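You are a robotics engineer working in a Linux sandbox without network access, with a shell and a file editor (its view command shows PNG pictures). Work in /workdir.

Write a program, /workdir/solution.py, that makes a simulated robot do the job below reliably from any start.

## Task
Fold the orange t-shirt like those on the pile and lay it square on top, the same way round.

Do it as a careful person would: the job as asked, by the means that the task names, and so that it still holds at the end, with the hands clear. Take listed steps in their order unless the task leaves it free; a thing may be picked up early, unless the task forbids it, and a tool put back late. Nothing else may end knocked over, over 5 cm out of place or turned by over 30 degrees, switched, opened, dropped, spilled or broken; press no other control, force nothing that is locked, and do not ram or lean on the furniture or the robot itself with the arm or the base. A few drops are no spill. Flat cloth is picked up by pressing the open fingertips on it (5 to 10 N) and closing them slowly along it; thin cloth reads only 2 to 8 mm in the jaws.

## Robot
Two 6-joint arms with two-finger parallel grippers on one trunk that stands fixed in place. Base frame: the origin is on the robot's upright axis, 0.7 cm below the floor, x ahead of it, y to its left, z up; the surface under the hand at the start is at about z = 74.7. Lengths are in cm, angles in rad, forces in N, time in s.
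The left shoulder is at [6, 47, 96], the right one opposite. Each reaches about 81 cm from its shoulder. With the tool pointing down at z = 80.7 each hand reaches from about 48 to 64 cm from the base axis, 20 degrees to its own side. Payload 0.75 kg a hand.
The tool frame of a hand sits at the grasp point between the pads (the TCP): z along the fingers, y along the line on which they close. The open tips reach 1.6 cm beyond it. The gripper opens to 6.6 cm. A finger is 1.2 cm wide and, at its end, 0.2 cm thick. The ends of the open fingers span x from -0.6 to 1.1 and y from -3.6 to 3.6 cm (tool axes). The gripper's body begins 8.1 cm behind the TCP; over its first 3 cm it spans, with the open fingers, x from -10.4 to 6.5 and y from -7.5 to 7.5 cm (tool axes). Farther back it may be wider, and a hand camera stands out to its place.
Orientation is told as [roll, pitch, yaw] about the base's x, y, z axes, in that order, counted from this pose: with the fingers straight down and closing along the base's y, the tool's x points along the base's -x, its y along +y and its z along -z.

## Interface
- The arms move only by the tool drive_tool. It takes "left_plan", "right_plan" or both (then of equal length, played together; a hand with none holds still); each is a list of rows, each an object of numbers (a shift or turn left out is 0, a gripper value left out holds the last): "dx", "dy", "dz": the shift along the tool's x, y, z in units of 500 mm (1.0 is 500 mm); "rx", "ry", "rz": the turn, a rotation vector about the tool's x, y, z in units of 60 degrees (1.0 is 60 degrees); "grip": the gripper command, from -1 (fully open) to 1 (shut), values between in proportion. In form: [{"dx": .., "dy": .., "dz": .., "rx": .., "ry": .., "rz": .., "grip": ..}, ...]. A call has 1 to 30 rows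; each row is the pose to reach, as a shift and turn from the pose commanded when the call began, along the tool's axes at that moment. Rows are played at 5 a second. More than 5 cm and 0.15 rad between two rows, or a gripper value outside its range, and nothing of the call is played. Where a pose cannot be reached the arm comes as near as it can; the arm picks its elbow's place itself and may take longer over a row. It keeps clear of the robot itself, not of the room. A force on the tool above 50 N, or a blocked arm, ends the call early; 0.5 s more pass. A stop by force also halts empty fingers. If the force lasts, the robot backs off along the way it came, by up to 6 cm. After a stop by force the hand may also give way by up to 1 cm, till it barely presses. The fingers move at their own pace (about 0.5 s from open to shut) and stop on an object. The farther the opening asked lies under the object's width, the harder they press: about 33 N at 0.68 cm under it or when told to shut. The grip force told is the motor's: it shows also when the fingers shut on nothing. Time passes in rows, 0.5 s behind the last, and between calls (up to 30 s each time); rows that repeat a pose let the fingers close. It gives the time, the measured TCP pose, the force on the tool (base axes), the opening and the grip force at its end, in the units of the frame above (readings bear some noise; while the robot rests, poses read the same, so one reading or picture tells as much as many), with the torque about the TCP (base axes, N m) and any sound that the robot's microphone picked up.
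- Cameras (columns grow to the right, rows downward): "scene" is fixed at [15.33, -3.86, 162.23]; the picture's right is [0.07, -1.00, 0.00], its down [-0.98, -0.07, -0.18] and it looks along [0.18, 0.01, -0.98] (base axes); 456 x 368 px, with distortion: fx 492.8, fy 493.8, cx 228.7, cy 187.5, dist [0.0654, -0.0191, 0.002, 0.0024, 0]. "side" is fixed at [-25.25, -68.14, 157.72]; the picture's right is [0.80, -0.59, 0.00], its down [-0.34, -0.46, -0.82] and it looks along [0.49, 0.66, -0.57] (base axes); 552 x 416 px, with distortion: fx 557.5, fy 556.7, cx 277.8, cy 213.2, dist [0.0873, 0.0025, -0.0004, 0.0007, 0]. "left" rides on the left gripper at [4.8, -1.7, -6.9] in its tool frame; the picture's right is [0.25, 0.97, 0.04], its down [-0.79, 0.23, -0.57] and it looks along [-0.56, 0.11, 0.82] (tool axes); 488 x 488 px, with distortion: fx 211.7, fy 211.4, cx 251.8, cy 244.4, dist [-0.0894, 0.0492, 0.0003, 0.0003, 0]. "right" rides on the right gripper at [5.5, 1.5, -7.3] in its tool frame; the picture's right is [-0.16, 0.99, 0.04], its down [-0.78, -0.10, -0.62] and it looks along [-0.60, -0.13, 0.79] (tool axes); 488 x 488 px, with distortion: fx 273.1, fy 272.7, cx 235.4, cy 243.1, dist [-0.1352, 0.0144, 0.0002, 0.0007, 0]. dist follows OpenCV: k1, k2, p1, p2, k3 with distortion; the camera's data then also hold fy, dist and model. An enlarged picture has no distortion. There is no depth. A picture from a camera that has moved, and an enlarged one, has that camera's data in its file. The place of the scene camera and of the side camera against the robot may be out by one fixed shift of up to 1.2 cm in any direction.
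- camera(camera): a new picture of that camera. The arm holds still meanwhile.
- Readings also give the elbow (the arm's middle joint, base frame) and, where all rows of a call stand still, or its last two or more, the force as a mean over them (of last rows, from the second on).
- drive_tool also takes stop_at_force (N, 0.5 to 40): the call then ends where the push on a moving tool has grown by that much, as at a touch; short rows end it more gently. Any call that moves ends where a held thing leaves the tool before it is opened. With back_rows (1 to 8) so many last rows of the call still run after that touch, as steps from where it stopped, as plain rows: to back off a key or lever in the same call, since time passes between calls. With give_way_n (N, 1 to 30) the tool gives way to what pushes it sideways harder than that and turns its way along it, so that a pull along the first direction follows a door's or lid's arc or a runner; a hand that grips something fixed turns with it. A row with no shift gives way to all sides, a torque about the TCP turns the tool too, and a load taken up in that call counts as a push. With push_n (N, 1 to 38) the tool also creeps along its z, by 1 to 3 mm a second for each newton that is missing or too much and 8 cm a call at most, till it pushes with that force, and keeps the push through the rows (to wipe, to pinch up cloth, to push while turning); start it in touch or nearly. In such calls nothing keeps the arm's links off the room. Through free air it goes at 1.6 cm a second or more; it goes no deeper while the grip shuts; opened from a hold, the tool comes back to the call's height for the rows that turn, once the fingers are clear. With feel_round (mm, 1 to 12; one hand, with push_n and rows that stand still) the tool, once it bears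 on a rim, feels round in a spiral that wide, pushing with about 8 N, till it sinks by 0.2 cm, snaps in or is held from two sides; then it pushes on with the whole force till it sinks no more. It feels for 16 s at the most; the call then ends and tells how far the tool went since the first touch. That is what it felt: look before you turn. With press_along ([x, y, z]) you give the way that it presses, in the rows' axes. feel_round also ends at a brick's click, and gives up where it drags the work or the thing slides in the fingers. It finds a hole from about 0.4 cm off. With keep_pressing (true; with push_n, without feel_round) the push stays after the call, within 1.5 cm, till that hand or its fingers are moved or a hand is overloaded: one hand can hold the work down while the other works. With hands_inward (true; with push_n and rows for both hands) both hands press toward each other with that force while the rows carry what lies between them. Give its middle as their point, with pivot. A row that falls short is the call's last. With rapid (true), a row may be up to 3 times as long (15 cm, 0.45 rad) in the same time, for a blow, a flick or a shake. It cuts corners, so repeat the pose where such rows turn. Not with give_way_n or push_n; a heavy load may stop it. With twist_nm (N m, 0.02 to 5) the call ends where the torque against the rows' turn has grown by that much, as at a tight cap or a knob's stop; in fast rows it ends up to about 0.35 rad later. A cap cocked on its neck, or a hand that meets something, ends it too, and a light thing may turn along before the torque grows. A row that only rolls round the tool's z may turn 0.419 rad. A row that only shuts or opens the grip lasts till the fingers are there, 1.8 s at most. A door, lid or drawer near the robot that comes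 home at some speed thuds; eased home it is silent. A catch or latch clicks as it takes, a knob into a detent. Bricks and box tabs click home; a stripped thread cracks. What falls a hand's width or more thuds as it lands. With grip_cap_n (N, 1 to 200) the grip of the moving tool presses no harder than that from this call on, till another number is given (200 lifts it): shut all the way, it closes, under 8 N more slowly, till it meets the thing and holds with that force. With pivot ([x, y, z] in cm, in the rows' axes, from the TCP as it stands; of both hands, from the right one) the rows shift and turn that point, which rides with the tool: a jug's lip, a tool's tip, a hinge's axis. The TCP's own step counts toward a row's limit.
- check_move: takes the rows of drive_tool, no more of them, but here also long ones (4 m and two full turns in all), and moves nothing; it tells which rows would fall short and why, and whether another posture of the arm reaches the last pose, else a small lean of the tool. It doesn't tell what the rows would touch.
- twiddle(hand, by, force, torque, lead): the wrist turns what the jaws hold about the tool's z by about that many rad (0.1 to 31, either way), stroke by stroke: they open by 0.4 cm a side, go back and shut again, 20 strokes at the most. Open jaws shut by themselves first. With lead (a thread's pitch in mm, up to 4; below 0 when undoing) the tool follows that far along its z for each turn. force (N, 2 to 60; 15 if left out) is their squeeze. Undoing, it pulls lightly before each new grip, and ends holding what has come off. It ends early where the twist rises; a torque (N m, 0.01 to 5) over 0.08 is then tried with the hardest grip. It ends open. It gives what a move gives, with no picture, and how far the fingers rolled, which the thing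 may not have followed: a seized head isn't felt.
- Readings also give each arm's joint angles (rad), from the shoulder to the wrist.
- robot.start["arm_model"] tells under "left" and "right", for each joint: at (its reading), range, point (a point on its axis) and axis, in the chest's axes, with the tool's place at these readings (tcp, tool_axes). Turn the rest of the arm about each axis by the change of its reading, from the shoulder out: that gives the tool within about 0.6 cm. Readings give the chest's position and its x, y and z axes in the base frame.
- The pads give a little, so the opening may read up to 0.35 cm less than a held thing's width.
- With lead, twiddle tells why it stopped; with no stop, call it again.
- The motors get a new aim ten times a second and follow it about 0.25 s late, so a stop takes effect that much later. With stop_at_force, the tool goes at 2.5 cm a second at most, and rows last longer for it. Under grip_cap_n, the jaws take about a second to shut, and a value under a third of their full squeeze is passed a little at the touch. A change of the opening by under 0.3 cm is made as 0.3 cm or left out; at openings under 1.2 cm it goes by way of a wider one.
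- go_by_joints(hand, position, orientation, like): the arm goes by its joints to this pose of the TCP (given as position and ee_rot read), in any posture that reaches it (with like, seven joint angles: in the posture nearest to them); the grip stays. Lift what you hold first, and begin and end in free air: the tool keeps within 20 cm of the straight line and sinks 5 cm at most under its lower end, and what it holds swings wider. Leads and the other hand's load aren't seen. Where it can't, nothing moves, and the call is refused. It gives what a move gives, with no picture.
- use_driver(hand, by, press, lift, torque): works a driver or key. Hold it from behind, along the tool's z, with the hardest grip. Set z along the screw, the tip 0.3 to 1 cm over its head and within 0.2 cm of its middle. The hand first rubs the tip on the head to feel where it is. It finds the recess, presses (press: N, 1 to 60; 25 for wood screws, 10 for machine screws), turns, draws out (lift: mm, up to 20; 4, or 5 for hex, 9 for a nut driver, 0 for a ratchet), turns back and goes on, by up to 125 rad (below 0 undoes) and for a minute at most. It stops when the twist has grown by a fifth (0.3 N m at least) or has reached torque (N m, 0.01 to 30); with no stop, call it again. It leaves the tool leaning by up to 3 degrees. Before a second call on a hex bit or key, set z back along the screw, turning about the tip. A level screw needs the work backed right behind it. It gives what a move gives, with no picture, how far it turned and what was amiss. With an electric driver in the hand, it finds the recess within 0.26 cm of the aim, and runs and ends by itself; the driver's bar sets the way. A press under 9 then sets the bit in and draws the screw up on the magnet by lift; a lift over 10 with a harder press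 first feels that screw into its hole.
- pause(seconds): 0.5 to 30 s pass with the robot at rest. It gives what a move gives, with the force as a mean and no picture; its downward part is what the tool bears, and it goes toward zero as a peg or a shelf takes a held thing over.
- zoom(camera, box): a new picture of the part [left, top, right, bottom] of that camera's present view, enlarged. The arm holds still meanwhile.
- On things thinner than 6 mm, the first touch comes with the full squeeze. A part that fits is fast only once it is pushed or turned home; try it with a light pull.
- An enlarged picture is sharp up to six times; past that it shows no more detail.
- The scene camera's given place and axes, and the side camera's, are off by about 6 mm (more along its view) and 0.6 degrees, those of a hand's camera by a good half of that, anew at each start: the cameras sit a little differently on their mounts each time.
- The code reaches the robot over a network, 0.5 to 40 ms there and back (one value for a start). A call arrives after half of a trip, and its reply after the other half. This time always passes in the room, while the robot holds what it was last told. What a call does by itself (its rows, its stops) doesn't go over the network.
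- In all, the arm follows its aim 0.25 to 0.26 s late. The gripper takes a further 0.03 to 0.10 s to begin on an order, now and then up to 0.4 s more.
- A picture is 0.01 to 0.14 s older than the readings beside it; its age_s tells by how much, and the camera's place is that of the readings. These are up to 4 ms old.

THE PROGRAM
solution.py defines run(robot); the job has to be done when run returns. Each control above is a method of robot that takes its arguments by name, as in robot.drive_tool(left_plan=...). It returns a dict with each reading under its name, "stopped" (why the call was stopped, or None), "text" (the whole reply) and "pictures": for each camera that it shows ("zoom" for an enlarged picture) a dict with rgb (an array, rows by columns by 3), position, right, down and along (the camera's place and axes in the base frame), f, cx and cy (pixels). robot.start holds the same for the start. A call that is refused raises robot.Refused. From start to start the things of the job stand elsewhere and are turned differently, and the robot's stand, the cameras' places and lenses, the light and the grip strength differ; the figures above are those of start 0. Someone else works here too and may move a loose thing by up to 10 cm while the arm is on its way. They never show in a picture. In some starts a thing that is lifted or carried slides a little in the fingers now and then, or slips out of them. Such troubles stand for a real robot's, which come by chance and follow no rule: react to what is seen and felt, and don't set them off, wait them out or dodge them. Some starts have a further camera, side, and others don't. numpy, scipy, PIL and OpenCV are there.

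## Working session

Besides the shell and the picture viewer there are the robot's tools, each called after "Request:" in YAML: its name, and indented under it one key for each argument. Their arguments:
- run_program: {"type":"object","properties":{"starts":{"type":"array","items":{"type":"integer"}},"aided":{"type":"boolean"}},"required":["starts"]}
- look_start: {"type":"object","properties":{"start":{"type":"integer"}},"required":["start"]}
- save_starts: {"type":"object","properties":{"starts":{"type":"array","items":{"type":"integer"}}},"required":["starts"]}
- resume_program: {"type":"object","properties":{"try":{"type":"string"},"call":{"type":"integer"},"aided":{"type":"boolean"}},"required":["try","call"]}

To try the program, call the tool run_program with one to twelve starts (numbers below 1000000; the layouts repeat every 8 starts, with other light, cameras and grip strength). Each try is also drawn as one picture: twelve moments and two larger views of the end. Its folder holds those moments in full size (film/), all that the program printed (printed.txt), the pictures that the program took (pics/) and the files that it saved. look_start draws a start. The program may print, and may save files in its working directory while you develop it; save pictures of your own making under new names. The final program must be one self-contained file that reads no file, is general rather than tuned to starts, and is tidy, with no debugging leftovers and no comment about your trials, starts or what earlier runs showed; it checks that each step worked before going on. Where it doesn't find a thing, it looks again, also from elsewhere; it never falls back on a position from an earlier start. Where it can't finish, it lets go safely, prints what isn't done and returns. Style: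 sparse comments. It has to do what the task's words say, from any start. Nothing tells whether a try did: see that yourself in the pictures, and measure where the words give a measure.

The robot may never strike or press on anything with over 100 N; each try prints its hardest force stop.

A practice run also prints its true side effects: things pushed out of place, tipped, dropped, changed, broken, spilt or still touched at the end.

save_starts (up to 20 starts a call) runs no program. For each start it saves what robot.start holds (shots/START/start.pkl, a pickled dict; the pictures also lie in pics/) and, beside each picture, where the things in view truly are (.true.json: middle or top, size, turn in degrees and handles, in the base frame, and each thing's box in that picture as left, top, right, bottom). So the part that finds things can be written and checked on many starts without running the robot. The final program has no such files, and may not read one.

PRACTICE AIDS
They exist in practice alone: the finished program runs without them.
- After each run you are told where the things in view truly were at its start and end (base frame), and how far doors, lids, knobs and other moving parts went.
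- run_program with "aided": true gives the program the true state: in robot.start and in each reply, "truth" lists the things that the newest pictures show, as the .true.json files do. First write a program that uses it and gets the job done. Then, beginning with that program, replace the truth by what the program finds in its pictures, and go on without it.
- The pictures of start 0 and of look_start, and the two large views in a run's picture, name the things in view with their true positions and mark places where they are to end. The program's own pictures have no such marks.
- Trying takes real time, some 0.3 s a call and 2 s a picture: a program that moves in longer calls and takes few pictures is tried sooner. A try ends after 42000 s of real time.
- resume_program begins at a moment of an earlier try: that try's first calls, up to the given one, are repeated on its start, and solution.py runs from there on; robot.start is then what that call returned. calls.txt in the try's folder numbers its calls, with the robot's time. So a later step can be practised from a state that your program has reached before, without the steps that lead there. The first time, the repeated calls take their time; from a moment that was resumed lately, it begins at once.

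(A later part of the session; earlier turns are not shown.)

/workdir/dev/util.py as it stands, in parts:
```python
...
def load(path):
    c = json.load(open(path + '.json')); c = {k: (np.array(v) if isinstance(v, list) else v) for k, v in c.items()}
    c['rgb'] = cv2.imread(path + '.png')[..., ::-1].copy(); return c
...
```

```bash
cd /workdir; grep -h wall runs/004_*/printed.txt; head -3 runs/004_start1/printed.txt; grep -h "PRESS left" runs/004_start1/printed.txt | cut -c1-90;  grep -h -A1 "^go" runs/004_start1/printed.txt | grep cmd | head -16
```

```text
wall 1799039321.3218944
wall 1799039398.8784618
wall 1799039321.4551182
wall 1799039398.2794235
wall 1799039314.988764
wall 1799039382.207063
wall 1799039327.6980383
wall 1799039404.77318
wall 1799039321.3218944
1.1972944736480713 1.6 [33.24, 44.81, 111.48] [0.004, 0.021, 0.0]
1.167123556137085 3.3 [33.28, -44.85, 111.56] [0.0, 0.016, 0.0]
PRESS left 4 3.7 [1.8, -0.8, 2.8] [0.06, 0.07, -0.07]
PRESS left 2.5 2.25 [0.3, 0.7, 2.8] [0.09, 0.04, -0.08]
PRESS left 2 1.81 [0.3, -0.2, 4.6] [-0.04, 0.06, -0.07]
PRESS left 1.5 1.79 [-6.4, 4.2, 20.2] [-0.66, 0.17, -0.12]
PRESS left 1 1.78 [-10.0, 7.1, 29.0] [-0.68, 0.49, -0.19]
PRESS left 0.5 1.76 [-13.0, 11.2, 41.4] [-0.95, 0.74, -0.36]
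PRESS left 0 1.78 [-1.5, 1.3, 7.7] [-0.33, 0.08, -0.05]
PRESS left -0.5 1.77 [-3.5, 3.3, 16.2] [-0.38, 0.42, -0.21]
PRESS left 4 6.09 [0.7, 0.0, 1.7] [0.07, 0.03, -0.02]
PRESS left 2.5 4.64 [1.0, 0.4, 3.2] [0.06, 0.08, -0.03]
PRESS left 2 4.11 [2.2, 0.7, 3.0] [0.1, 0.06, -0.08]
PRESS left 1.5 3.66 [1.3, 0.0, 2.8] [0.09, 0.05, -0.01]
PRESS left 1 3.12 [0.3, -1.1, 1.9] [0.1, 0.06, 0.0]
PRESS left 0.5 2.73 [-0.1, -0.6, 1.5] [0.05, 0.03, -0.03]
PRESS left 0 2.18 [-0.2, -0.2, 2.3] [0.06, 0.07, 0.02]
PRESS left -0.5 1.84 [-1.5, 1.3, 9.4] [0.04, 0.33, -0.02]
PRESS left 4 6.21 [-0.8, -0.2, 3.4] [0.0, 0.08, -0.05]
PRESS left 2.5 4.57 [-1.9, 1.2, 2.5] [0.03, -0.06, -0.1]
PRESS left 2 4.1 [-0.6, 0.7, 2.8] [0.09, 0.08, -0.11]
PRESS left 1.5 3.56 [-1.3, 0.6, 2.8] [0.08, 0.1, -0.1]
PRESS left 1 2.98 [-0.8, 0.5, 2.4] [0.11, 0.05, -0.1]
PRESS left 0.5 2.57 [-0.2, -0.4, 1.8] [0.07, 0.05, -0.1]
PRESS left 0 2.01 [-0.9, 1.0, 2.0] [0.1, 0.07, -0.11]
PRESS left -0.5 1.94 [-5.4, 2.7, 8.9] [-0.08, 0.26, -0.27]
    left cmd [ 40.  20. 118.] at [39.79, 20.35, 117.08] rot err [ 0.014  0.026 -0.004] F [-4.3, 5.0, -4.3] gap 6.59
    left cmd [ 45.  15. 118.] at [44.83, 15.07, 116.97] rot err [0.017 0.019 0.002] F [-5.7, 3.2, -4.9] gap 6.59
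    left cmd [ 40.   5. 105.] at [39.82, 5.35, 104.06] rot err [ 0.018  0.016 -0.001] F [-5.4, 7.9, -3.6] gap 6.59
    left cmd [ 40.  15. 100.] at [40.03, 14.85, 98.61] rot err [ 0.02   0.018 -0.01 ] F [5.9, -4.9, 1.4] gap 6.59
    left cmd [ 40.  15. 100.] at [39.88, 14.9, 98.53] rot err [0.021 0.024 0.004] F [6.0, -5.9, 1.8] gap 6.59
    left cmd [ 55.  15. 100.] at [54.56, 15.08, 98.76] rot err [ 0.016  0.031 -0.009] F [-6.2, 4.9, -1.2] gap 6.59
    left cmd [ 33.  45. 112.] at [33.28, 44.71, 111.61] rot err [-0.003  0.014  0.002] F [4.8, -1.2, 2.6] gap 6.59
    right cmd [ 40. -20. 118.] at [39.77, -20.27, 116.82] rot err [-0.015  0.027  0.004] F [-4.3, -5.6, -6.1] gap 6.59
    right cmd [ 45. -15. 118.] at [44.94, -14.98, 116.71] rot err [-0.019  0.021 -0.   ] F [-6.7, -5.2, -6.1] gap 6.59
    right cmd [ 40.  -5. 105.] at [39.85, -5.44, 103.81] rot err [-0.024  0.018  0.007] F [-6.2, -9.0, -4.2] gap 6.59
    right cmd [ 40. -15. 100.] at [40.14, -14.92, 98.52] rot err [-0.019  0.018  0.007] F [8.4, 6.3, 1.4] gap 6.59
    right cmd [ 40. -15. 100.] at [39.99, -14.99, 98.47] rot err [-0.021  0.023 -0.009] F [6.1, 6.8, 1.2] gap 6.59
    right cmd [ 55. -15. 100.] at [54.44, -15.07, 98.7] rot err [-0.021  0.032  0.009] F [-9.0, -6.4, -2.4] gap 6.59
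    right cmd [ 33. -45. 112.] at [33.3, -45.05, 111.3] rot err [ 0.002  0.019 -0.   ] F [3.3, 1.3, -0.1] gap 6.59
    left cmd [35. 28. 95.] at [34.95, 28.37, 94.79] rot err [ 0.002  0.004 -0.002] F [0.3, 0.0, 2.8] gap 6.59
    left cmd [35.  28.  82.7] at [35.03, 28.09, 82.56] rot err [0.004 0.003 0.002] F [1.3, 0.7, 1.6] gap 6.59
```

```bash
cd /workdir; python -c "
import sys; sys.path.insert(0,'dev')
from util import *
L=pickle.load(open('runs/004_start1/log.pkl','rb'))
ims=[]
for i,(tag,c,p,r,t) in enumerate(L[:20]):
    im=cv2.resize(p['rgb'],(360,360)); cv2.putText(im,f'{i} {tag} {c}',(5,20),0,.6,(0,255,0),2); ims.append(im)
cv2.imwrite('m.png',np.vstack([np.hstack(ims[i*5:i*5+5]) for i in range(4)])[...,::-1])
"
```

```text
(no output)
```

View /workdir/m.png

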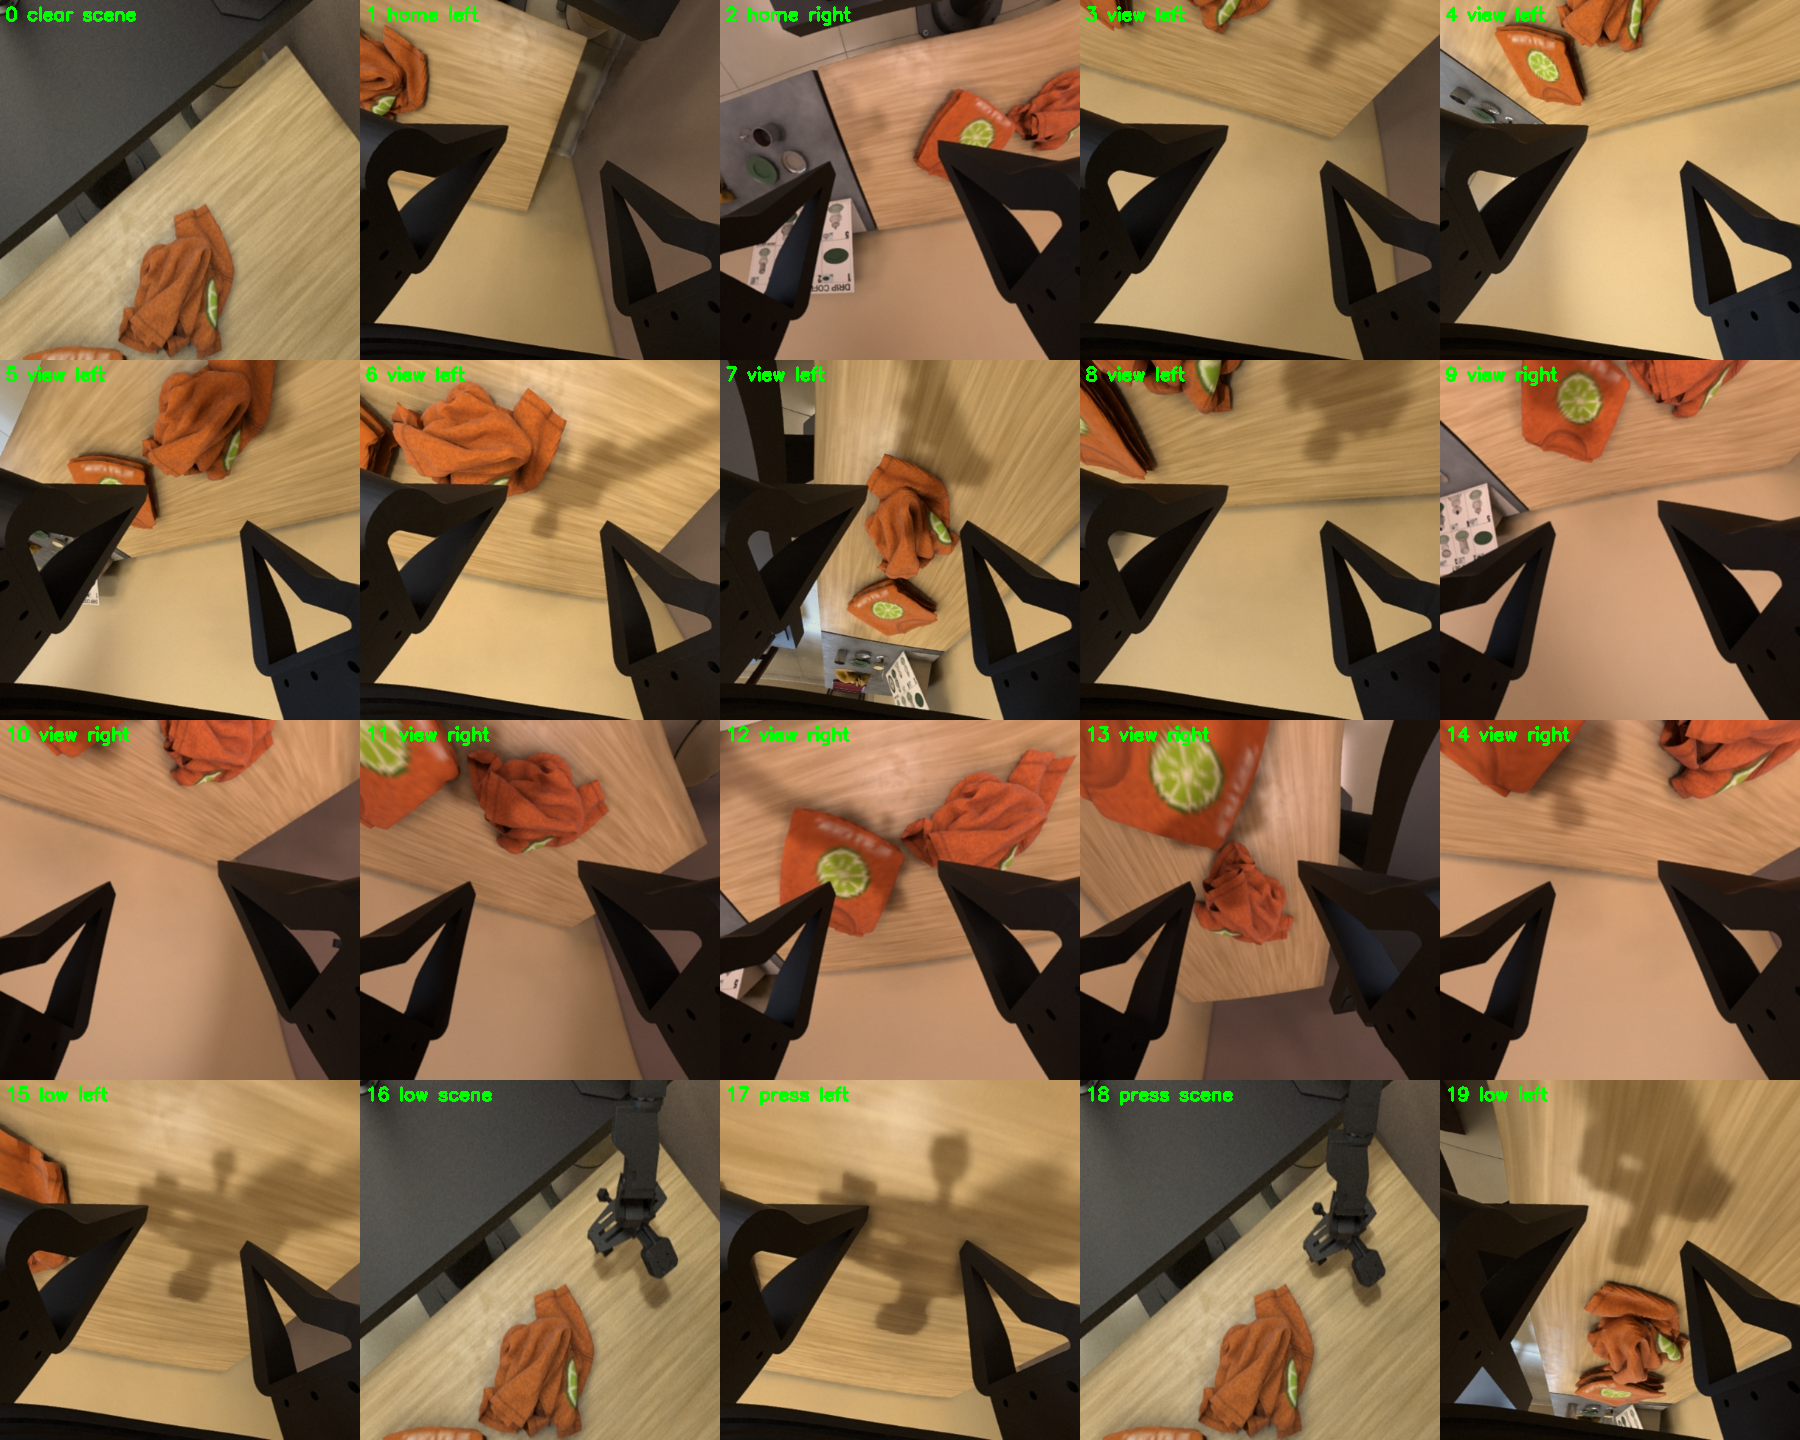

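```bash
cd /workdir; cat > dev/motion.py <<'EOF'
import time, pickle
import numpy as np
import cv2
from scipy.spatial.transform import Rotation as Rot

DOWN = np.diag([-1., 1., -1.])
UP = np.array([0., 0., 1.])
OPEN, SHUT = -1., 1.
HAND_LENGTH, ARM_REACH, TIP = 20., 59.3, 1.6


def unit(v):
    v = np.asarray(v, float)
    return v / max(np.linalg.norm(v), 1e-9)


def heading(v):
    return np.arctan2(v[1], v[0])


def wrap(a, period=2 * np.pi):
    return (a + period / 2) % period - period / 2


def turn(vector):
    return Rot.from_rotvec(vector).as_matrix()


def at(xy, z):
    return np.array([xy[0], xy[1], z], float)


class Hand:
    def __init__(self, name, start):
        self.name = name
        self.side = 1 if name == 'left' else -1
        self.shoulder = np.array(start['chest position']) + start['arm_model'][name]['point'][1]
        self.grip = OPEN
        self.read(start)
        self.pos, self.rot = self.seen_pos, self.seen_rot

    def read(self, reply):
        self.seen_pos = np.array(reply[self.name + '_position'], float)
        self.seen_rot = Rot.from_euler('xyz', reply[self.name + '_ee_rot']).as_matrix() @ DOWN
        self.gap = reply[self.name + '_finger_gap']
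        self.force = np.array(reply[self.name + '_contact_force'], float)
        self.joints = reply[self.name + '_joint angles']

    def outward(self, pos):
        return heading(np.asarray(pos)[:2] - self.shoulder[:2])

    def stretch(self, pos, rot):
        return np.linalg.norm(pos - HAND_LENGTH * rot[:, 2] - self.shoulder)

    def leaned(self, pos, rot, lean):
        a = self.outward(pos)
        return turn(lean * np.array([np.sin(a), -np.cos(a), 0])) @ rot

    def reaching(self, pos, rot):
        """rot, leaned away from the shoulder as far as is needed to reach pos."""
        options = [self.leaned(pos, rot, a) for a in np.arange(0, 2, .02)]
        for option in options:
            if self.stretch(pos, option) <= ARM_REACH:
                return option
        return min(options, key=lambda option: self.stretch(pos, option))

    def level(self, pos, yaw, most=.62):
        """Orientation with both fingertips at one height, or None if pos is out of reach."""
        for tilt in np.arange(0, most, .02):
            rot = turn(yaw * UP) @ turn([0, -tilt, 0]) @ DOWN
            if self.stretch(pos, rot) <= ARM_REACH - .5:
                return rot

    def yaw_for(self, pos, closing):
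        """Yaw at which the jaws close along the heading `closing`."""
        out = self.outward(pos)
        return out + wrap(closing + np.pi / 2 - out, np.pi)


class Rig:
    def __init__(self, robot):
        self.robot = robot
        self.left, self.right = Hand('left', robot.start), Hand('right', robot.start)
        self.hands = [self.left, self.right]
        self.last = robot.start

    def note(self, reply):
        self.last = reply
        for hand in self.hands:
            hand.read(reply)

    def play(self, paths, **options):
        count = len(next(iter(paths.values())))
        for first in range(0, count, 30):
            plans = {}
            for hand, path in paths.items():
                rows = []
                for pos, rot, grip in path[first:first + 30]:
                    shift = hand.rot.T @ (pos - hand.pos) / 50
                    spin = Rot.from_matrix(hand.rot.T @ rot).as_rotvec() / (np.pi / 3)
                    rows.append(dict(zip(('dx', 'dy', 'dz', 'rx', 'ry', 'rz', 'grip'), map(float, [*shift, *spin, grip]))))
                plans[hand.name + '_plan'] = rows
            t = time.time()
            self.note(self.robot.drive_tool(**plans, **options))
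            for hand, path in paths.items():
                hand.pos, hand.rot, hand.grip = path[first:first + 30][-1]
                if self.last['stopped']:
                    hand.pos, hand.rot = hand.seen_pos, hand.seen_rot
                log('  %s t%.1f (%.0fs) cmd %s err %s F %s gap %.2f %s' % (hand.name[0], self.last['clock'], time.time() - t, hand.pos.round(1), (hand.seen_pos - hand.pos).round(1), hand.force, hand.gap, options or ''))
            extra = [l for l in self.last['text'].split('\n') if not l.startswith(('left_', 'right_', 'clock', 'chest', 'left joints', 'right joints'))]
            if extra: log('  !', extra)
            if self.last['stopped']:
                return False
        return True

    def move(self, routes, step=4.6, rest=0, **options):
        """routes: for each hand a list of (pos, rot[, grip]); legs of both hands run in step."""
        paths = {hand: [] for hand in routes}
        state = {hand: (hand.pos, hand.rot, hand.grip) for hand in routes}
        for leg in range(len(next(iter(routes.values())))):
            goals = {}
            for hand, route in routes.items():
                pos, rot, *grip = route[leg]
                goals[hand] = (state[hand][0] if pos is None else np.asarray(pos, float),
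                               state[hand][1] if rot is None else rot,
                               grip[0] if grip else state[hand][2])
            count = max(1, *(int(np.ceil(np.linalg.norm(goals[h][0] - state[h][0]) / step)) for h in routes))
            while True:
                legs = {hand: self.between(hand, state[hand], goals[hand], count) for hand in routes}
                if count > 90 or all(self.smooth([state[h], *legs[h]]) for h in routes):
                    break
                count += 1
            for hand in routes:
                paths[hand] += legs[hand]
                state[hand] = legs[hand][-1]
        for hand in routes:
            paths[hand] += [state[hand]] * rest
        return self.play(paths, **options)

    @staticmethod
    def between(hand, a, b, count):
        spin = Rot.from_matrix(b[1] @ a[1].T).as_rotvec()
        poses = []
        for t in np.arange(1, count + 1) / count:
            pos, rot = a[0] + t * (b[0] - a[0]), turn(t * spin) @ a[1]
            if hand.stretch(pos, rot) > ARM_REACH + .3:
                rot = hand.reaching(pos, rot)
            poses.append((pos, rot, a[2] + t * (b[2] - a[2])))
        return poses

    @staticmethod
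    def smooth(poses):
        return all(Rot.from_matrix(a[1].T @ b[1]).magnitude() < .147 for a, b in zip(poses, poses[1:]))

    def jump(self, hand, pos, rot):
        angles = Rot.from_matrix(rot @ DOWN.T).as_euler('xyz')
        self.note(self.robot.go_by_joints(hand=hand.name, position=[float(v) for v in pos], orientation=[float(v) for v in angles]))
        hand.pos, hand.rot = np.array(pos, float), rot
        log('  jump', hand.name, self.last['clock'], hand.seen_pos, hand.joints, self.last['stopped'])


LOG = open('log.txt', 'w')
def log(*a):
    print(*a, file=LOG, flush=True)
EOF
cat dev/motion.py > solution.py; cat >> solution.py <<'EOF'
def run(robot):
    rig = Rig(robot); L, R = rig.hands; shots = []
    T0 = time.time()
    def tee():
        for c in ('scene', 'side', 'left', 'right'):
            r = robot.camera(camera=c)
            t = [t for t in r['truth'] if t['name'].startswith('orange')]
            if t: log('truth', t[0]['own_corners'], t[0]['neck'], t[0]['lies_open']); return t[0]
    t = tee(); zt = min(c[2] for c in t['own_corners']) - 0.1; hx, hy = t['centre'][:2]
    var = int(round(robot.start['pictures']['left']['f'] * 10)) % 2
    log('variant', var)
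    def park(h): rig.jump(h, [30, 45 * h.side, 112], DOWN)
    def view(tag):
        for h, p in ((L, np.array([42., 13, 124])), (R, np.array([42., -15, 124]))):
            a = h.outward(p)
            rot = h.leaned(p, turn((a + h.side * 2.75) * UP) @ DOWN, .68)
            park(h); rig.jump(h, p, rot)
            for g in (OPEN, SHUT):
                rig.move({h: [(None, None, g)]}, rest=1)
                shots.append((tag, h.name, g, robot.camera(camera=h.name)['pictures'][h.name], rig.last[h.name + '_position']))
            rig.move({h: [(None, None, OPEN)]})
            park(h)
        r = robot.camera(camera='scene'); shots.append((tag, 'scene', 0, r['pictures']['scene'], r['truth']))
        pickle.dump(shots, open('shots.pkl', 'wb'))
    def pinch(goals):
        rots = {}
        for h, (xy, closing) in goals.items():
            p = at(xy, zt + TIP); rot = None
            for d in (0, .3, -.3, .6, -.6, .9, -.9, 1.2, -1.2, 1.57):
                rot = h.level(p, h.yaw_for(p, closing + d))
                if rot is not None: break
            log('pinch', h.name, np.round(xy, 1), round(closing, 2), d, rot is not None)
            rots[h] = rot
        tip = {h: at(goals[h][0], zt) - TIP * rots[h][:, 2] for h in goals}
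        rig.move({h: [(tip[h] + 14 * UP, rots[h], OPEN), (tip[h] + 1.2 * UP, rots[h])] for h in goals})
        z0 = {h: h.seen_pos for h in goals}
        rig.play({h: [(h.pos, h.rot, g) for g in [OPEN] * 2 + list(np.linspace(OPEN, SHUT, 7)[1:]) + [SHUT]] for h in goals}, push_n=7)
        for h in goals: h.pos = h.pos + h.rot[:, 2] * ((h.seen_pos - z0[h]) @ h.rot[:, 2] + .2)
    def upright(h):
        return turn(heading(-h.rot[:2, 0]) * UP) @ DOWN if abs(h.rot[2, 0]) < .9 else h.rot
    park(L); park(R)
    view('start')
    # heap
    c = np.array([hx, hy, zt + 4]); rot = L.reaching(c, turn(L.outward(c) * UP) @ DOWN); base = turn(L.outward(c) * UP) @ DOWN
    rig.move({L: [(c + 14 * UP, L.reaching(c + 14 * UP, base)), (c, rot), (c, rot, SHUT), (c, rot, SHUT)]})
    top = np.array([42., -2, zt + 60])
    rig.move({L: [(c + 25 * UP, L.reaching(c + 25 * UP, base)), (top, L.reaching(top, base))]}, rest=2)
    t = tee(); robot.camera(camera='side')
    k = int(np.argmin([c[2] for c in t['own_corners']])); length = top[2] - t['own_corners'][k][2]; log('lowest', k, length)
    a = at(top, zt + length + 1); b = np.array([42, 30, zt + length - 27]); e = np.array([42, 32, zt + 10])
    rig.move({L: [(a, L.reaching(a, base)), (b, L.reaching(b, base)), (e, base), (e, base, OPEN), (e, base), (e, base), (e + 15 * UP, base)]})
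    view('first'); t = tee()
    tip = np.array(t['own_corners'][k][:2]); d = unit(np.array(t['centre'][:2]) - tip)
    pinch({L: (tip + 2 * d, heading(d) + var * np.pi / 2)})
    base = upright(L); c = L.pos; top = np.array([42., -2, zt + 64])
    rig.move({L: [(c + 25 * UP, L.reaching(c + 25 * UP, base)), (top, L.reaching(top, base))]}, rest=2)
    t = tee(); robot.camera(camera='side')
    k2 = int(np.argmin([c[2] for c in t['own_corners']])); length = L.seen_pos[2] - t['own_corners'][k2][2]; log('lowest', k2, length)
    b = np.array([42, 25, zt + length - 22])
    rig.move({L: [(b, L.reaching(b, base))]})
    t = tee(); robot.camera(camera='side')
    tip = np.array(t['own_corners'][k2][:2]); d = unit(b[:2] - tip)
    pinch({R: (tip + 2 * d, heading(d) + var * np.pi / 2)})
    bases = {L: base, R: upright(R)}
    span = length - 4; yc = hy + 9
    def both(x, z, s=span): return {h: (np.array([x, yc + h.side * s / 2, zt + z]), h.reaching(np.array([x, yc + h.side * s / 2, zt + z]), bases[h])) for h in (L, R)}
    def legs(*ls): return {h: [l[h] for l in ls] for h in (L, R)}
    rig.move(legs({L: (None, None), R: (R.pos + 15 * UP, R.reaching(R.pos + 15 * UP, bases[R]))}, both(hx + 12, 36)), rest=2)
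    tee(); robot.camera(camera='side')
    rig.move(legs(both(hx + 16, 30), both(hx - 4, 10), both(hx - 12, 3.5)))
    rig.move({h: [(None, None, OPEN), (None, None), (None, None), (h.pos + 18 * UP, h.reaching(h.pos + 18 * UP, h.rot))] for h in (L, R)})
    view('diag'); t = tee()
    log('real', time.time() - T0)
EOF
```

```text
(no output)
```

Request:
run_program:
  starts: [0,1,2,3,4,5,6,7]
  aided: true

```text
start 0: the program ran to its end; ended at 113 s after 76 calls; force stops 0; side effects: none; picture: runs/005_start0/film.png
truly, at the start (base frame, cm): orange t-shirt middle [36.0, -4.8, 77.7], its own corners (two of the hem, then the upper outer ends) [[29.8, -14.2, 75.1], [33.1, -11.2, 75.5], [38.4, -14.7, 74.8], [31.3, 5.5, 74.8]], the middle of its top edge [42.5, -12.8, 74.9], 20% lying open; folded orange t-shirt middle [49.4, -36.4, 79.6]; folded orange t-shirt middle [49.6, -36.9, 77.6]; folded orange t-shirt middle [49.8, -36.1, 75.7]
truly, at the end (base frame, cm): orange t-shirt middle [33.1, 8.5, 75.3], its own corners (two of the hem, then the upper outer ends) [[38.1, 0.9, 74.9], [24.0, -18.6, 75.1], [49.7, 0.8, 74.8], [23.1, 27.2, 77.0]], the middle of its top edge [45.5, 22.5, 74.9], 61% lying open; folded orange t-shirt middle [49.4, -36.4, 79.6]; folded orange t-shirt middle [49.6, -36.9, 77.6]; folded orange t-shirt middle [49.8, -36.1, 75.7]

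start 1: the program ran to its end; ended at 112 s after 76 calls; force stops 0; side effects: none; picture: runs/005_start1/film.png
truly, at the start (base frame, cm): orange t-shirt middle [43.9, 1.9, 77.3], its own corners (two of the hem, then the upper outer ends) [[42.5, -13.1, 75.9], [45.7, -8.1, 75.0], [44.4, -4.9, 74.8], [36.4, 12.9, 74.8]], the middle of its top edge [54.6, 3.9, 75.9], 23% lying open; folded orange t-shirt middle [48.4, -26.4, 79.7]; folded orange t-shirt middle [48.0, -26.9, 77.6]; folded orange t-shirt middle [48.8, -26.7, 75.7]
truly, at the end (base frame, cm): orange t-shirt middle [37.1, 5.4, 75.5], its own corners (two of the hem, then the upper outer ends) [[46.7, 5.8, 74.9], [32.1, -13.7, 74.9], [56.0, -7.6, 76.5], [29.6, 33.5, 75.7]], the middle of its top edge [49.3, 17.3, 75.8], 59% lying open; folded orange t-shirt middle [48.4, -26.4, 79.7]; folded orange t-shirt middle [48.0, -26.9, 77.6]; folded orange t-shirt middle [48.8, -26.7, 75.7]

start 2: the program ran to its end; ended at 117 s after 76 calls; force stops 0; side effects: none; picture: runs/005_start2/film.png
truly, at the start (base frame, cm): orange t-shirt middle [48.5, 8.8, 76.8], its own corners (two of the hem, then the upper outer ends) [[40.3, 12.6, 73.9], [44.9, 7.4, 73.8], [47.3, 2.6, 73.8], [38.9, 19.5, 73.8]], the middle of its top edge [59.2, 7.5, 75.0], 19% lying open; folded orange t-shirt middle [41.8, -33.2, 78.6]; folded orange t-shirt middle [42.1, -33.7, 76.6]; folded orange t-shirt middle [42.1, -32.9, 74.7]
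truly, at the end (base frame, cm): orange t-shirt middle [46.1, 21.7, 74.4], its own corners (two of the hem, then the upper outer ends) [[56.0, 15.4, 73.9], [35.5, -7.0, 73.9], [62.9, 13.2, 73.8], [33.9, 41.2, 75.5]], the middle of its top edge [56.4, 37.2, 73.9], 59% lying open; folded orange t-shirt middle [41.8, -33.2, 78.6]; folded orange t-shirt middle [42.1, -33.7, 76.6]; folded orange t-shirt middle [42.1, -32.9, 74.7]

start 3: the program ran to its end; ended at 114 s after 76 calls; force stops 0; side effects: none; picture: runs/005_start3/film.png
truly, at the start (base frame, cm): orange t-shirt middle [43.2, -4.4, 77.4], its own corners (two of the hem, then the upper outer ends) [[35.9, -6.6, 74.2], [41.8, -4.7, 75.2], [45.5, -12.7, 74.1], [37.5, 5.4, 74.1]], the middle of its top edge [54.5, -9.6, 74.7], 17% lying open; folded orange t-shirt middle [47.0, -44.6, 78.9]; folded orange t-shirt middle [46.4, -44.7, 76.9]; folded orange t-shirt middle [47.1, -45.1, 74.9]
truly, at the end (base frame, cm): orange t-shirt middle [32.5, -11.7, 76.1], its own corners (two of the hem, then the upper outer ends) [[49.1, 0.8, 74.4], [31.3, -20.0, 76.3], [39.5, -23.2, 75.7], [16.6, -4.4, 74.9]], the middle of its top edge [40.3, -6.1, 77.7], 30% lying open; folded orange t-shirt middle [47.0, -44.6, 78.9]; folded orange t-shirt middle [46.4, -44.7, 76.9]; folded orange t-shirt middle [47.1, -45.1, 74.9]

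start 4: the program ran to its end; ended at 108 s after 76 calls; force stops 0; side effects: none; picture: runs/005_start4/film.png
truly, at the start (base frame, cm): orange t-shirt middle [45.6, -8.2, 76.7], its own corners (two of the hem, then the upper outer ends) [[37.5, -8.2, 74.1], [39.8, -16.2, 74.3], [44.6, -17.0, 74.0], [40.2, 1.5, 74.0]], the middle of its top edge [56.5, -9.6, 75.2], 20% lying open; folded orange t-shirt middle [38.6, -38.0, 78.9]; folded orange t-shirt middle [39.0, -38.4, 76.8]; folded orange t-shirt middle [38.9, -37.6, 74.9]
truly, at the end (base frame, cm): orange t-shirt middle [36.0, -15.1, 75.6], its own corners (two of the hem, then the upper outer ends) [[51.0, -4.4, 74.7], [34.5, -25.3, 75.8], [47.5, -25.5, 74.3], [26.0, -14.2, 74.0]], the middle of its top edge [40.2, -1.8, 74.1], 30% lying open; folded orange t-shirt middle [38.8, -38.1, 78.9]; folded orange t-shirt middle [39.1, -38.5, 76.8]; folded orange t-shirt middle [39.0, -37.6, 74.9]

start 5: the program ran to its end; ended at 116 s after 76 calls; force stops 1, the hardest at 82 N; side effects: none; picture: runs/005_start5/film.png
truly, at the start (base frame, cm): orange t-shirt middle [46.9, 9.9, 76.9], its own corners (two of the hem, then the upper outer ends) [[41.6, 13.6, 74.0], [47.7, 13.1, 75.9], [52.2, 4.0, 73.9], [41.3, 17.0, 73.9]], the middle of its top edge [58.8, 10.7, 74.0], 20% lying open; folded orange t-shirt middle [53.8, -19.7, 78.7]; folded orange t-shirt middle [53.7, -20.3, 76.7]; folded orange t-shirt middle [54.3, -19.7, 74.8]
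truly, at the end (base frame, cm): orange t-shirt middle [42.1, 23.1, 74.8], its own corners (two of the hem, then the upper outer ends) [[48.9, 18.8, 74.0], [34.4, -3.8, 75.3], [56.8, 14.2, 73.9], [34.2, 38.7, 77.8]], the middle of its top edge [50.3, 36.3, 74.0], 52% lying open

start 6: the program crashed; ended at 71 s after 51 calls; force stops 0; side effects: class tee is still touched; picture: runs/005_start6/film.png
truly, at the start (base frame, cm): orange t-shirt middle [45.7, 2.9, 76.5], its own corners (two of the hem, then the upper outer ends) [[43.1, -0.5, 74.3], [47.3, -4.7, 78.2], [45.1, -8.5, 73.4], [38.2, 10.2, 73.4]], the middle of its top edge [55.0, 0.5, 74.3], 17% lying open
truly, at the end (base frame, cm): orange t-shirt middle [40.9, 22.3, 81.7], its own corners (two of the hem, then the upper outer ends) [[45.8, 21.2, 73.4], [44.8, 13.7, 73.4], [43.9, 30.7, 81.8], [42.1, 24.9, 94.1]], the middle of its top edge [46.0, 23.5, 90.5], 17% lying open; folded orange t-shirt middle [50.9, -34.5, 78.2]; folded orange t-shirt middle [51.0, -35.1, 76.2]; folded orange t-shirt middle [51.3, -34.3, 74.2]
Traceback (most recent call last):
  File "solution.py", line 227, in run
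    pinch({R: (tip + 2 * d, heading(d) + var * np.pi / 2)})
    ~~~~~^^^^^^^^^^^^^^^^^^^^^^^^^^^^^^^^^^^^^^^^^^^^^^^^^^
  File "solution.py", line 198, in pinch
    tip = {h: at(goals[h][0], zt) - TIP * rots[h][:, 2] for h in goals}
                                          ~~~~~~~^^^^^^
TypeError: 'NoneType' object is not subscriptable

start 7: the program ran to its end; ended at 115 s after 76 calls; force stops 0; side effects: none; picture: runs/005_start7/film.png
truly, at the start (base frame, cm): orange t-shirt middle [39.3, 1.6, 76.5], its own corners (two of the hem, then the upper outer ends) [[33.2, 1.2, 73.3], [40.7, -3.4, 73.6], [42.7, -4.0, 73.3], [35.6, 7.8, 73.3]], the middle of its top edge [49.4, 0.0, 73.3], 17% lying open; folded orange t-shirt middle [42.7, -45.1, 78.1]; folded orange t-shirt middle [43.0, -45.6, 76.1]; folded orange t-shirt middle [43.1, -44.8, 74.1]
truly, at the end (base frame, cm): orange t-shirt middle [28.7, -4.7, 75.1], its own corners (two of the hem, then the upper outer ends) [[21.1, 1.0, 73.3], [40.0, 16.3, 73.5], [25.8, -14.5, 73.3], [26.1, -7.3, 73.3]], the middle of its top edge [30.5, -18.4, 73.3], 32% lying open; folded orange t-shirt middle [42.7, -45.1, 78.1]; folded orange t-shirt middle [43.0, -45.6, 76.1]; folded orange t-shirt middle [43.1, -44.8, 74.1]
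```

```bash
cd /workdir; cat runs/005_start5/log.txt | grep -v -e jump -e "gap 6\.[56]. $" -e "gap 0.0" | cut -c1-220; grep -h -e real -e lowest -e variant runs/005_*/log.txt | tr '\n' ' '
python -c "
import sys; sys.path.insert(0,'dev')
from util import *
ims=[]
for i in [0,1,2,3,4,5,7]:
    L=pickle.load(open(f'runs/005_start{i}/shots.pkl','rb'))
    s=[x for x in L if x[0]=='diag']
    ims.append(cv2.resize(s[1][3]['rgb'],(450,450)))
ims.append(cv2.resize(s[0][3]['rgb'],(450,450)))
cv2.imwrite('m.png',np.vstack([np.hstack(ims[i*4:i*4+4]) for i in range(2)])[...,::-1])
"
```

```text
truth [[41.6, 13.6, 74.0], [47.7, 13.1, 75.9], [52.2, 4.0, 73.9], [41.3, 17.0, 73.9]] [58.8, 10.7, 74.0] 0.2
variant 0
  l t28.0 (93s) cmd [46.9  9.9 77.8] err [-0.5  0.2 -0.7] F [-1.7  1.8  5. ] gap 1.06 
  l t31.9 (83s) cmd [ 42.   -2.  133.8] err [ 0.5 -0.1 -1.3] F [-6.1 10.2 -9. ] gap 0.98 
truth [[42.4, -6.1, 123.3], [44.9, -3.8, 129.6], [51.1, -6.4, 123.0], [48.1, -4.7, 112.3]] [48.3, 1.5, 122.2] 0.11
lowest 3 21.500000000000014
  l t36.3 (73s) cmd [42.5 20.  77.2] err [0. 0. 0.] F [-1.9  3.6  7.7] gap 0.98 
  ! ['stops so far: 1, the hardest at 82 N', 'stopped in row 19 (left hand): the force on the tool passed its limit at 82 N (the readings are from after the stop); the commanded pose is now the measured one']
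  ! ['stops so far: 1, the hardest at 82 N']
  ! ['stops so far: 1, the hardest at 82 N']
  ! ['stops so far: 1, the hardest at 82 N']
  ! ['stops so far: 1, the hardest at 82 N']
  ! ['stops so far: 1, the hardest at 82 N']
  ! ['stops so far: 1, the hardest at 82 N']
truth [[46.9, 1.1, 74.0], [43.2, 8.4, 75.2], [43.4, 18.8, 73.9], [45.6, -6.1, 73.9]] [31.2, 10.2, 74.5] 0.26
pinch left [45.4 -4.1] 1.66 -0.3 True
  ! ['stops so far: 1, the hardest at 82 N']
  l t68.4 (99s) cmd [44.8 -4.  76.5] err [ 0.1  0.2 -0.2] F [-4.3  7.3  9.2] gap 0.65 {'push_n': 7}
  ! ['stops so far: 1, the hardest at 82 N']
  l t72.3 (62s) cmd [ 42.   -2.  137.8] err [ 0.2 -0.4 -1.4] F [ -5.7   9.7 -10.1] gap 0.53 
  ! ['stops so far: 1, the hardest at 82 N']
truth [[48.3, -11.1, 105.8], [45.2, -5.5, 88.1], [38.8, -0.8, 90.4], [44.3, -4.2, 136.1]] [40.2, -13.0, 113.4] 0.12
lowest 1 48.30000000000001
  l t75.1 (32s) cmd [ 42.   25.  100.1] err [-0.5 -0.1 -0.2] F [ 1.2 -0.9  1.8] gap 0.50 
  ! ['stops so far: 1, the hardest at 82 N']
truth [[42.7, 12.0, 77.9], [42.6, 2.6, 75.1], [40.7, 14.0, 73.9], [42.3, 24.8, 97.5]] [35.3, 18.9, 79.6] 0.21
pinch right [42.5  4.6] 1.6 0 True
  ! ['stops so far: 1, the hardest at 82 N']
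  r t87.2 (69s) cmd [41.9  4.6 76.5] err [ 0.1  0.1 -0.6] F [-0.9  0.8  9.6] gap 0.34 {'push_n': 7}
  ! ['stops so far: 1, the hardest at 82 N']
  l t90.2 (26s) cmd [ 58.9  41.1 109.8] err [-0.6 -0.1 -1.1] F [-13.5   0.5  -6.9] gap 0.50 
  r t90.2 (26s) cmd [ 58.9  -3.3 109.8] err [ 0.1 -0.  -3.2] F [-4.6 -3.2 -3.5] gap 0.31 
  ! ['stops so far: 1, the hardest at 82 N']
truth [[53.6, 20.1, 85.7], [60.5, -3.9, 106.5], [63.1, 15.4, 73.9], [59.5, 40.3, 106.5]] [51.8, 35.2, 86.2] 0.19
  l t93.2 (25s) cmd [34.9 41.1 77.3] err [-0.6 -0.2 -0.2] F [ 4.  -1.8 -1.1] gap 0.50 
  r t93.2 (25s) cmd [34.9 -3.3 77.3] err [-0.2 -0.7 -2. ] F [ 5.8  8.7 -0.7] gap 0.31 
  ! ['stops so far: 1, the hardest at 82 N']
  ! ['stops so far: 1, the hardest at 82 N']
  ! ['stops so far: 1, the hardest at 82 N']
  ! ['stops so far: 1, the hardest at 82 N']
  ! ['stops so far: 1, the hardest at 82 N']
  ! ['stops so far: 1, the hardest at 82 N']
  ! ['stops so far: 1, the hardest at 82 N']
  ! ['stops so far: 1, the hardest at 82 N']
truth [[48.9, 18.8, 74.0], [34.4, -3.8, 75.3], [56.8, 14.2, 73.9], [34.2, 38.7, 77.8]] [50.3, 36.3, 74.0] 0.52
real 769.9100737571716
variant 1 lowest 3 35.79999999999998 lowest 1 54.859999999999985 real 631.0447504520416 variant 0 lowest 3 26.69999999999999 lowest 1 51.769999999999996 real 605.725729227066 variant 1 lowest 3 25.19999999999999 lowest 1 54.03 real 671.3655979633331 variant 0 lowest 3 31.599999999999994 lowest 1 51.78 real 642.4934656620026 variant 1 lowest 3 34.60000000000001 lowest 1 53.25 real 621.1535511016846 variant 0 lowest 3 21.500000000000014 lowest 1 48.30000000000001 real 769.9100737571716 variant 0 lowest 3 29.80000000000001 lowest 1 42.89999999999999 variant 0 lowest 0 33.39999999999999 lowest 2 53.370000000000005 real 719.3116793632507 
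```

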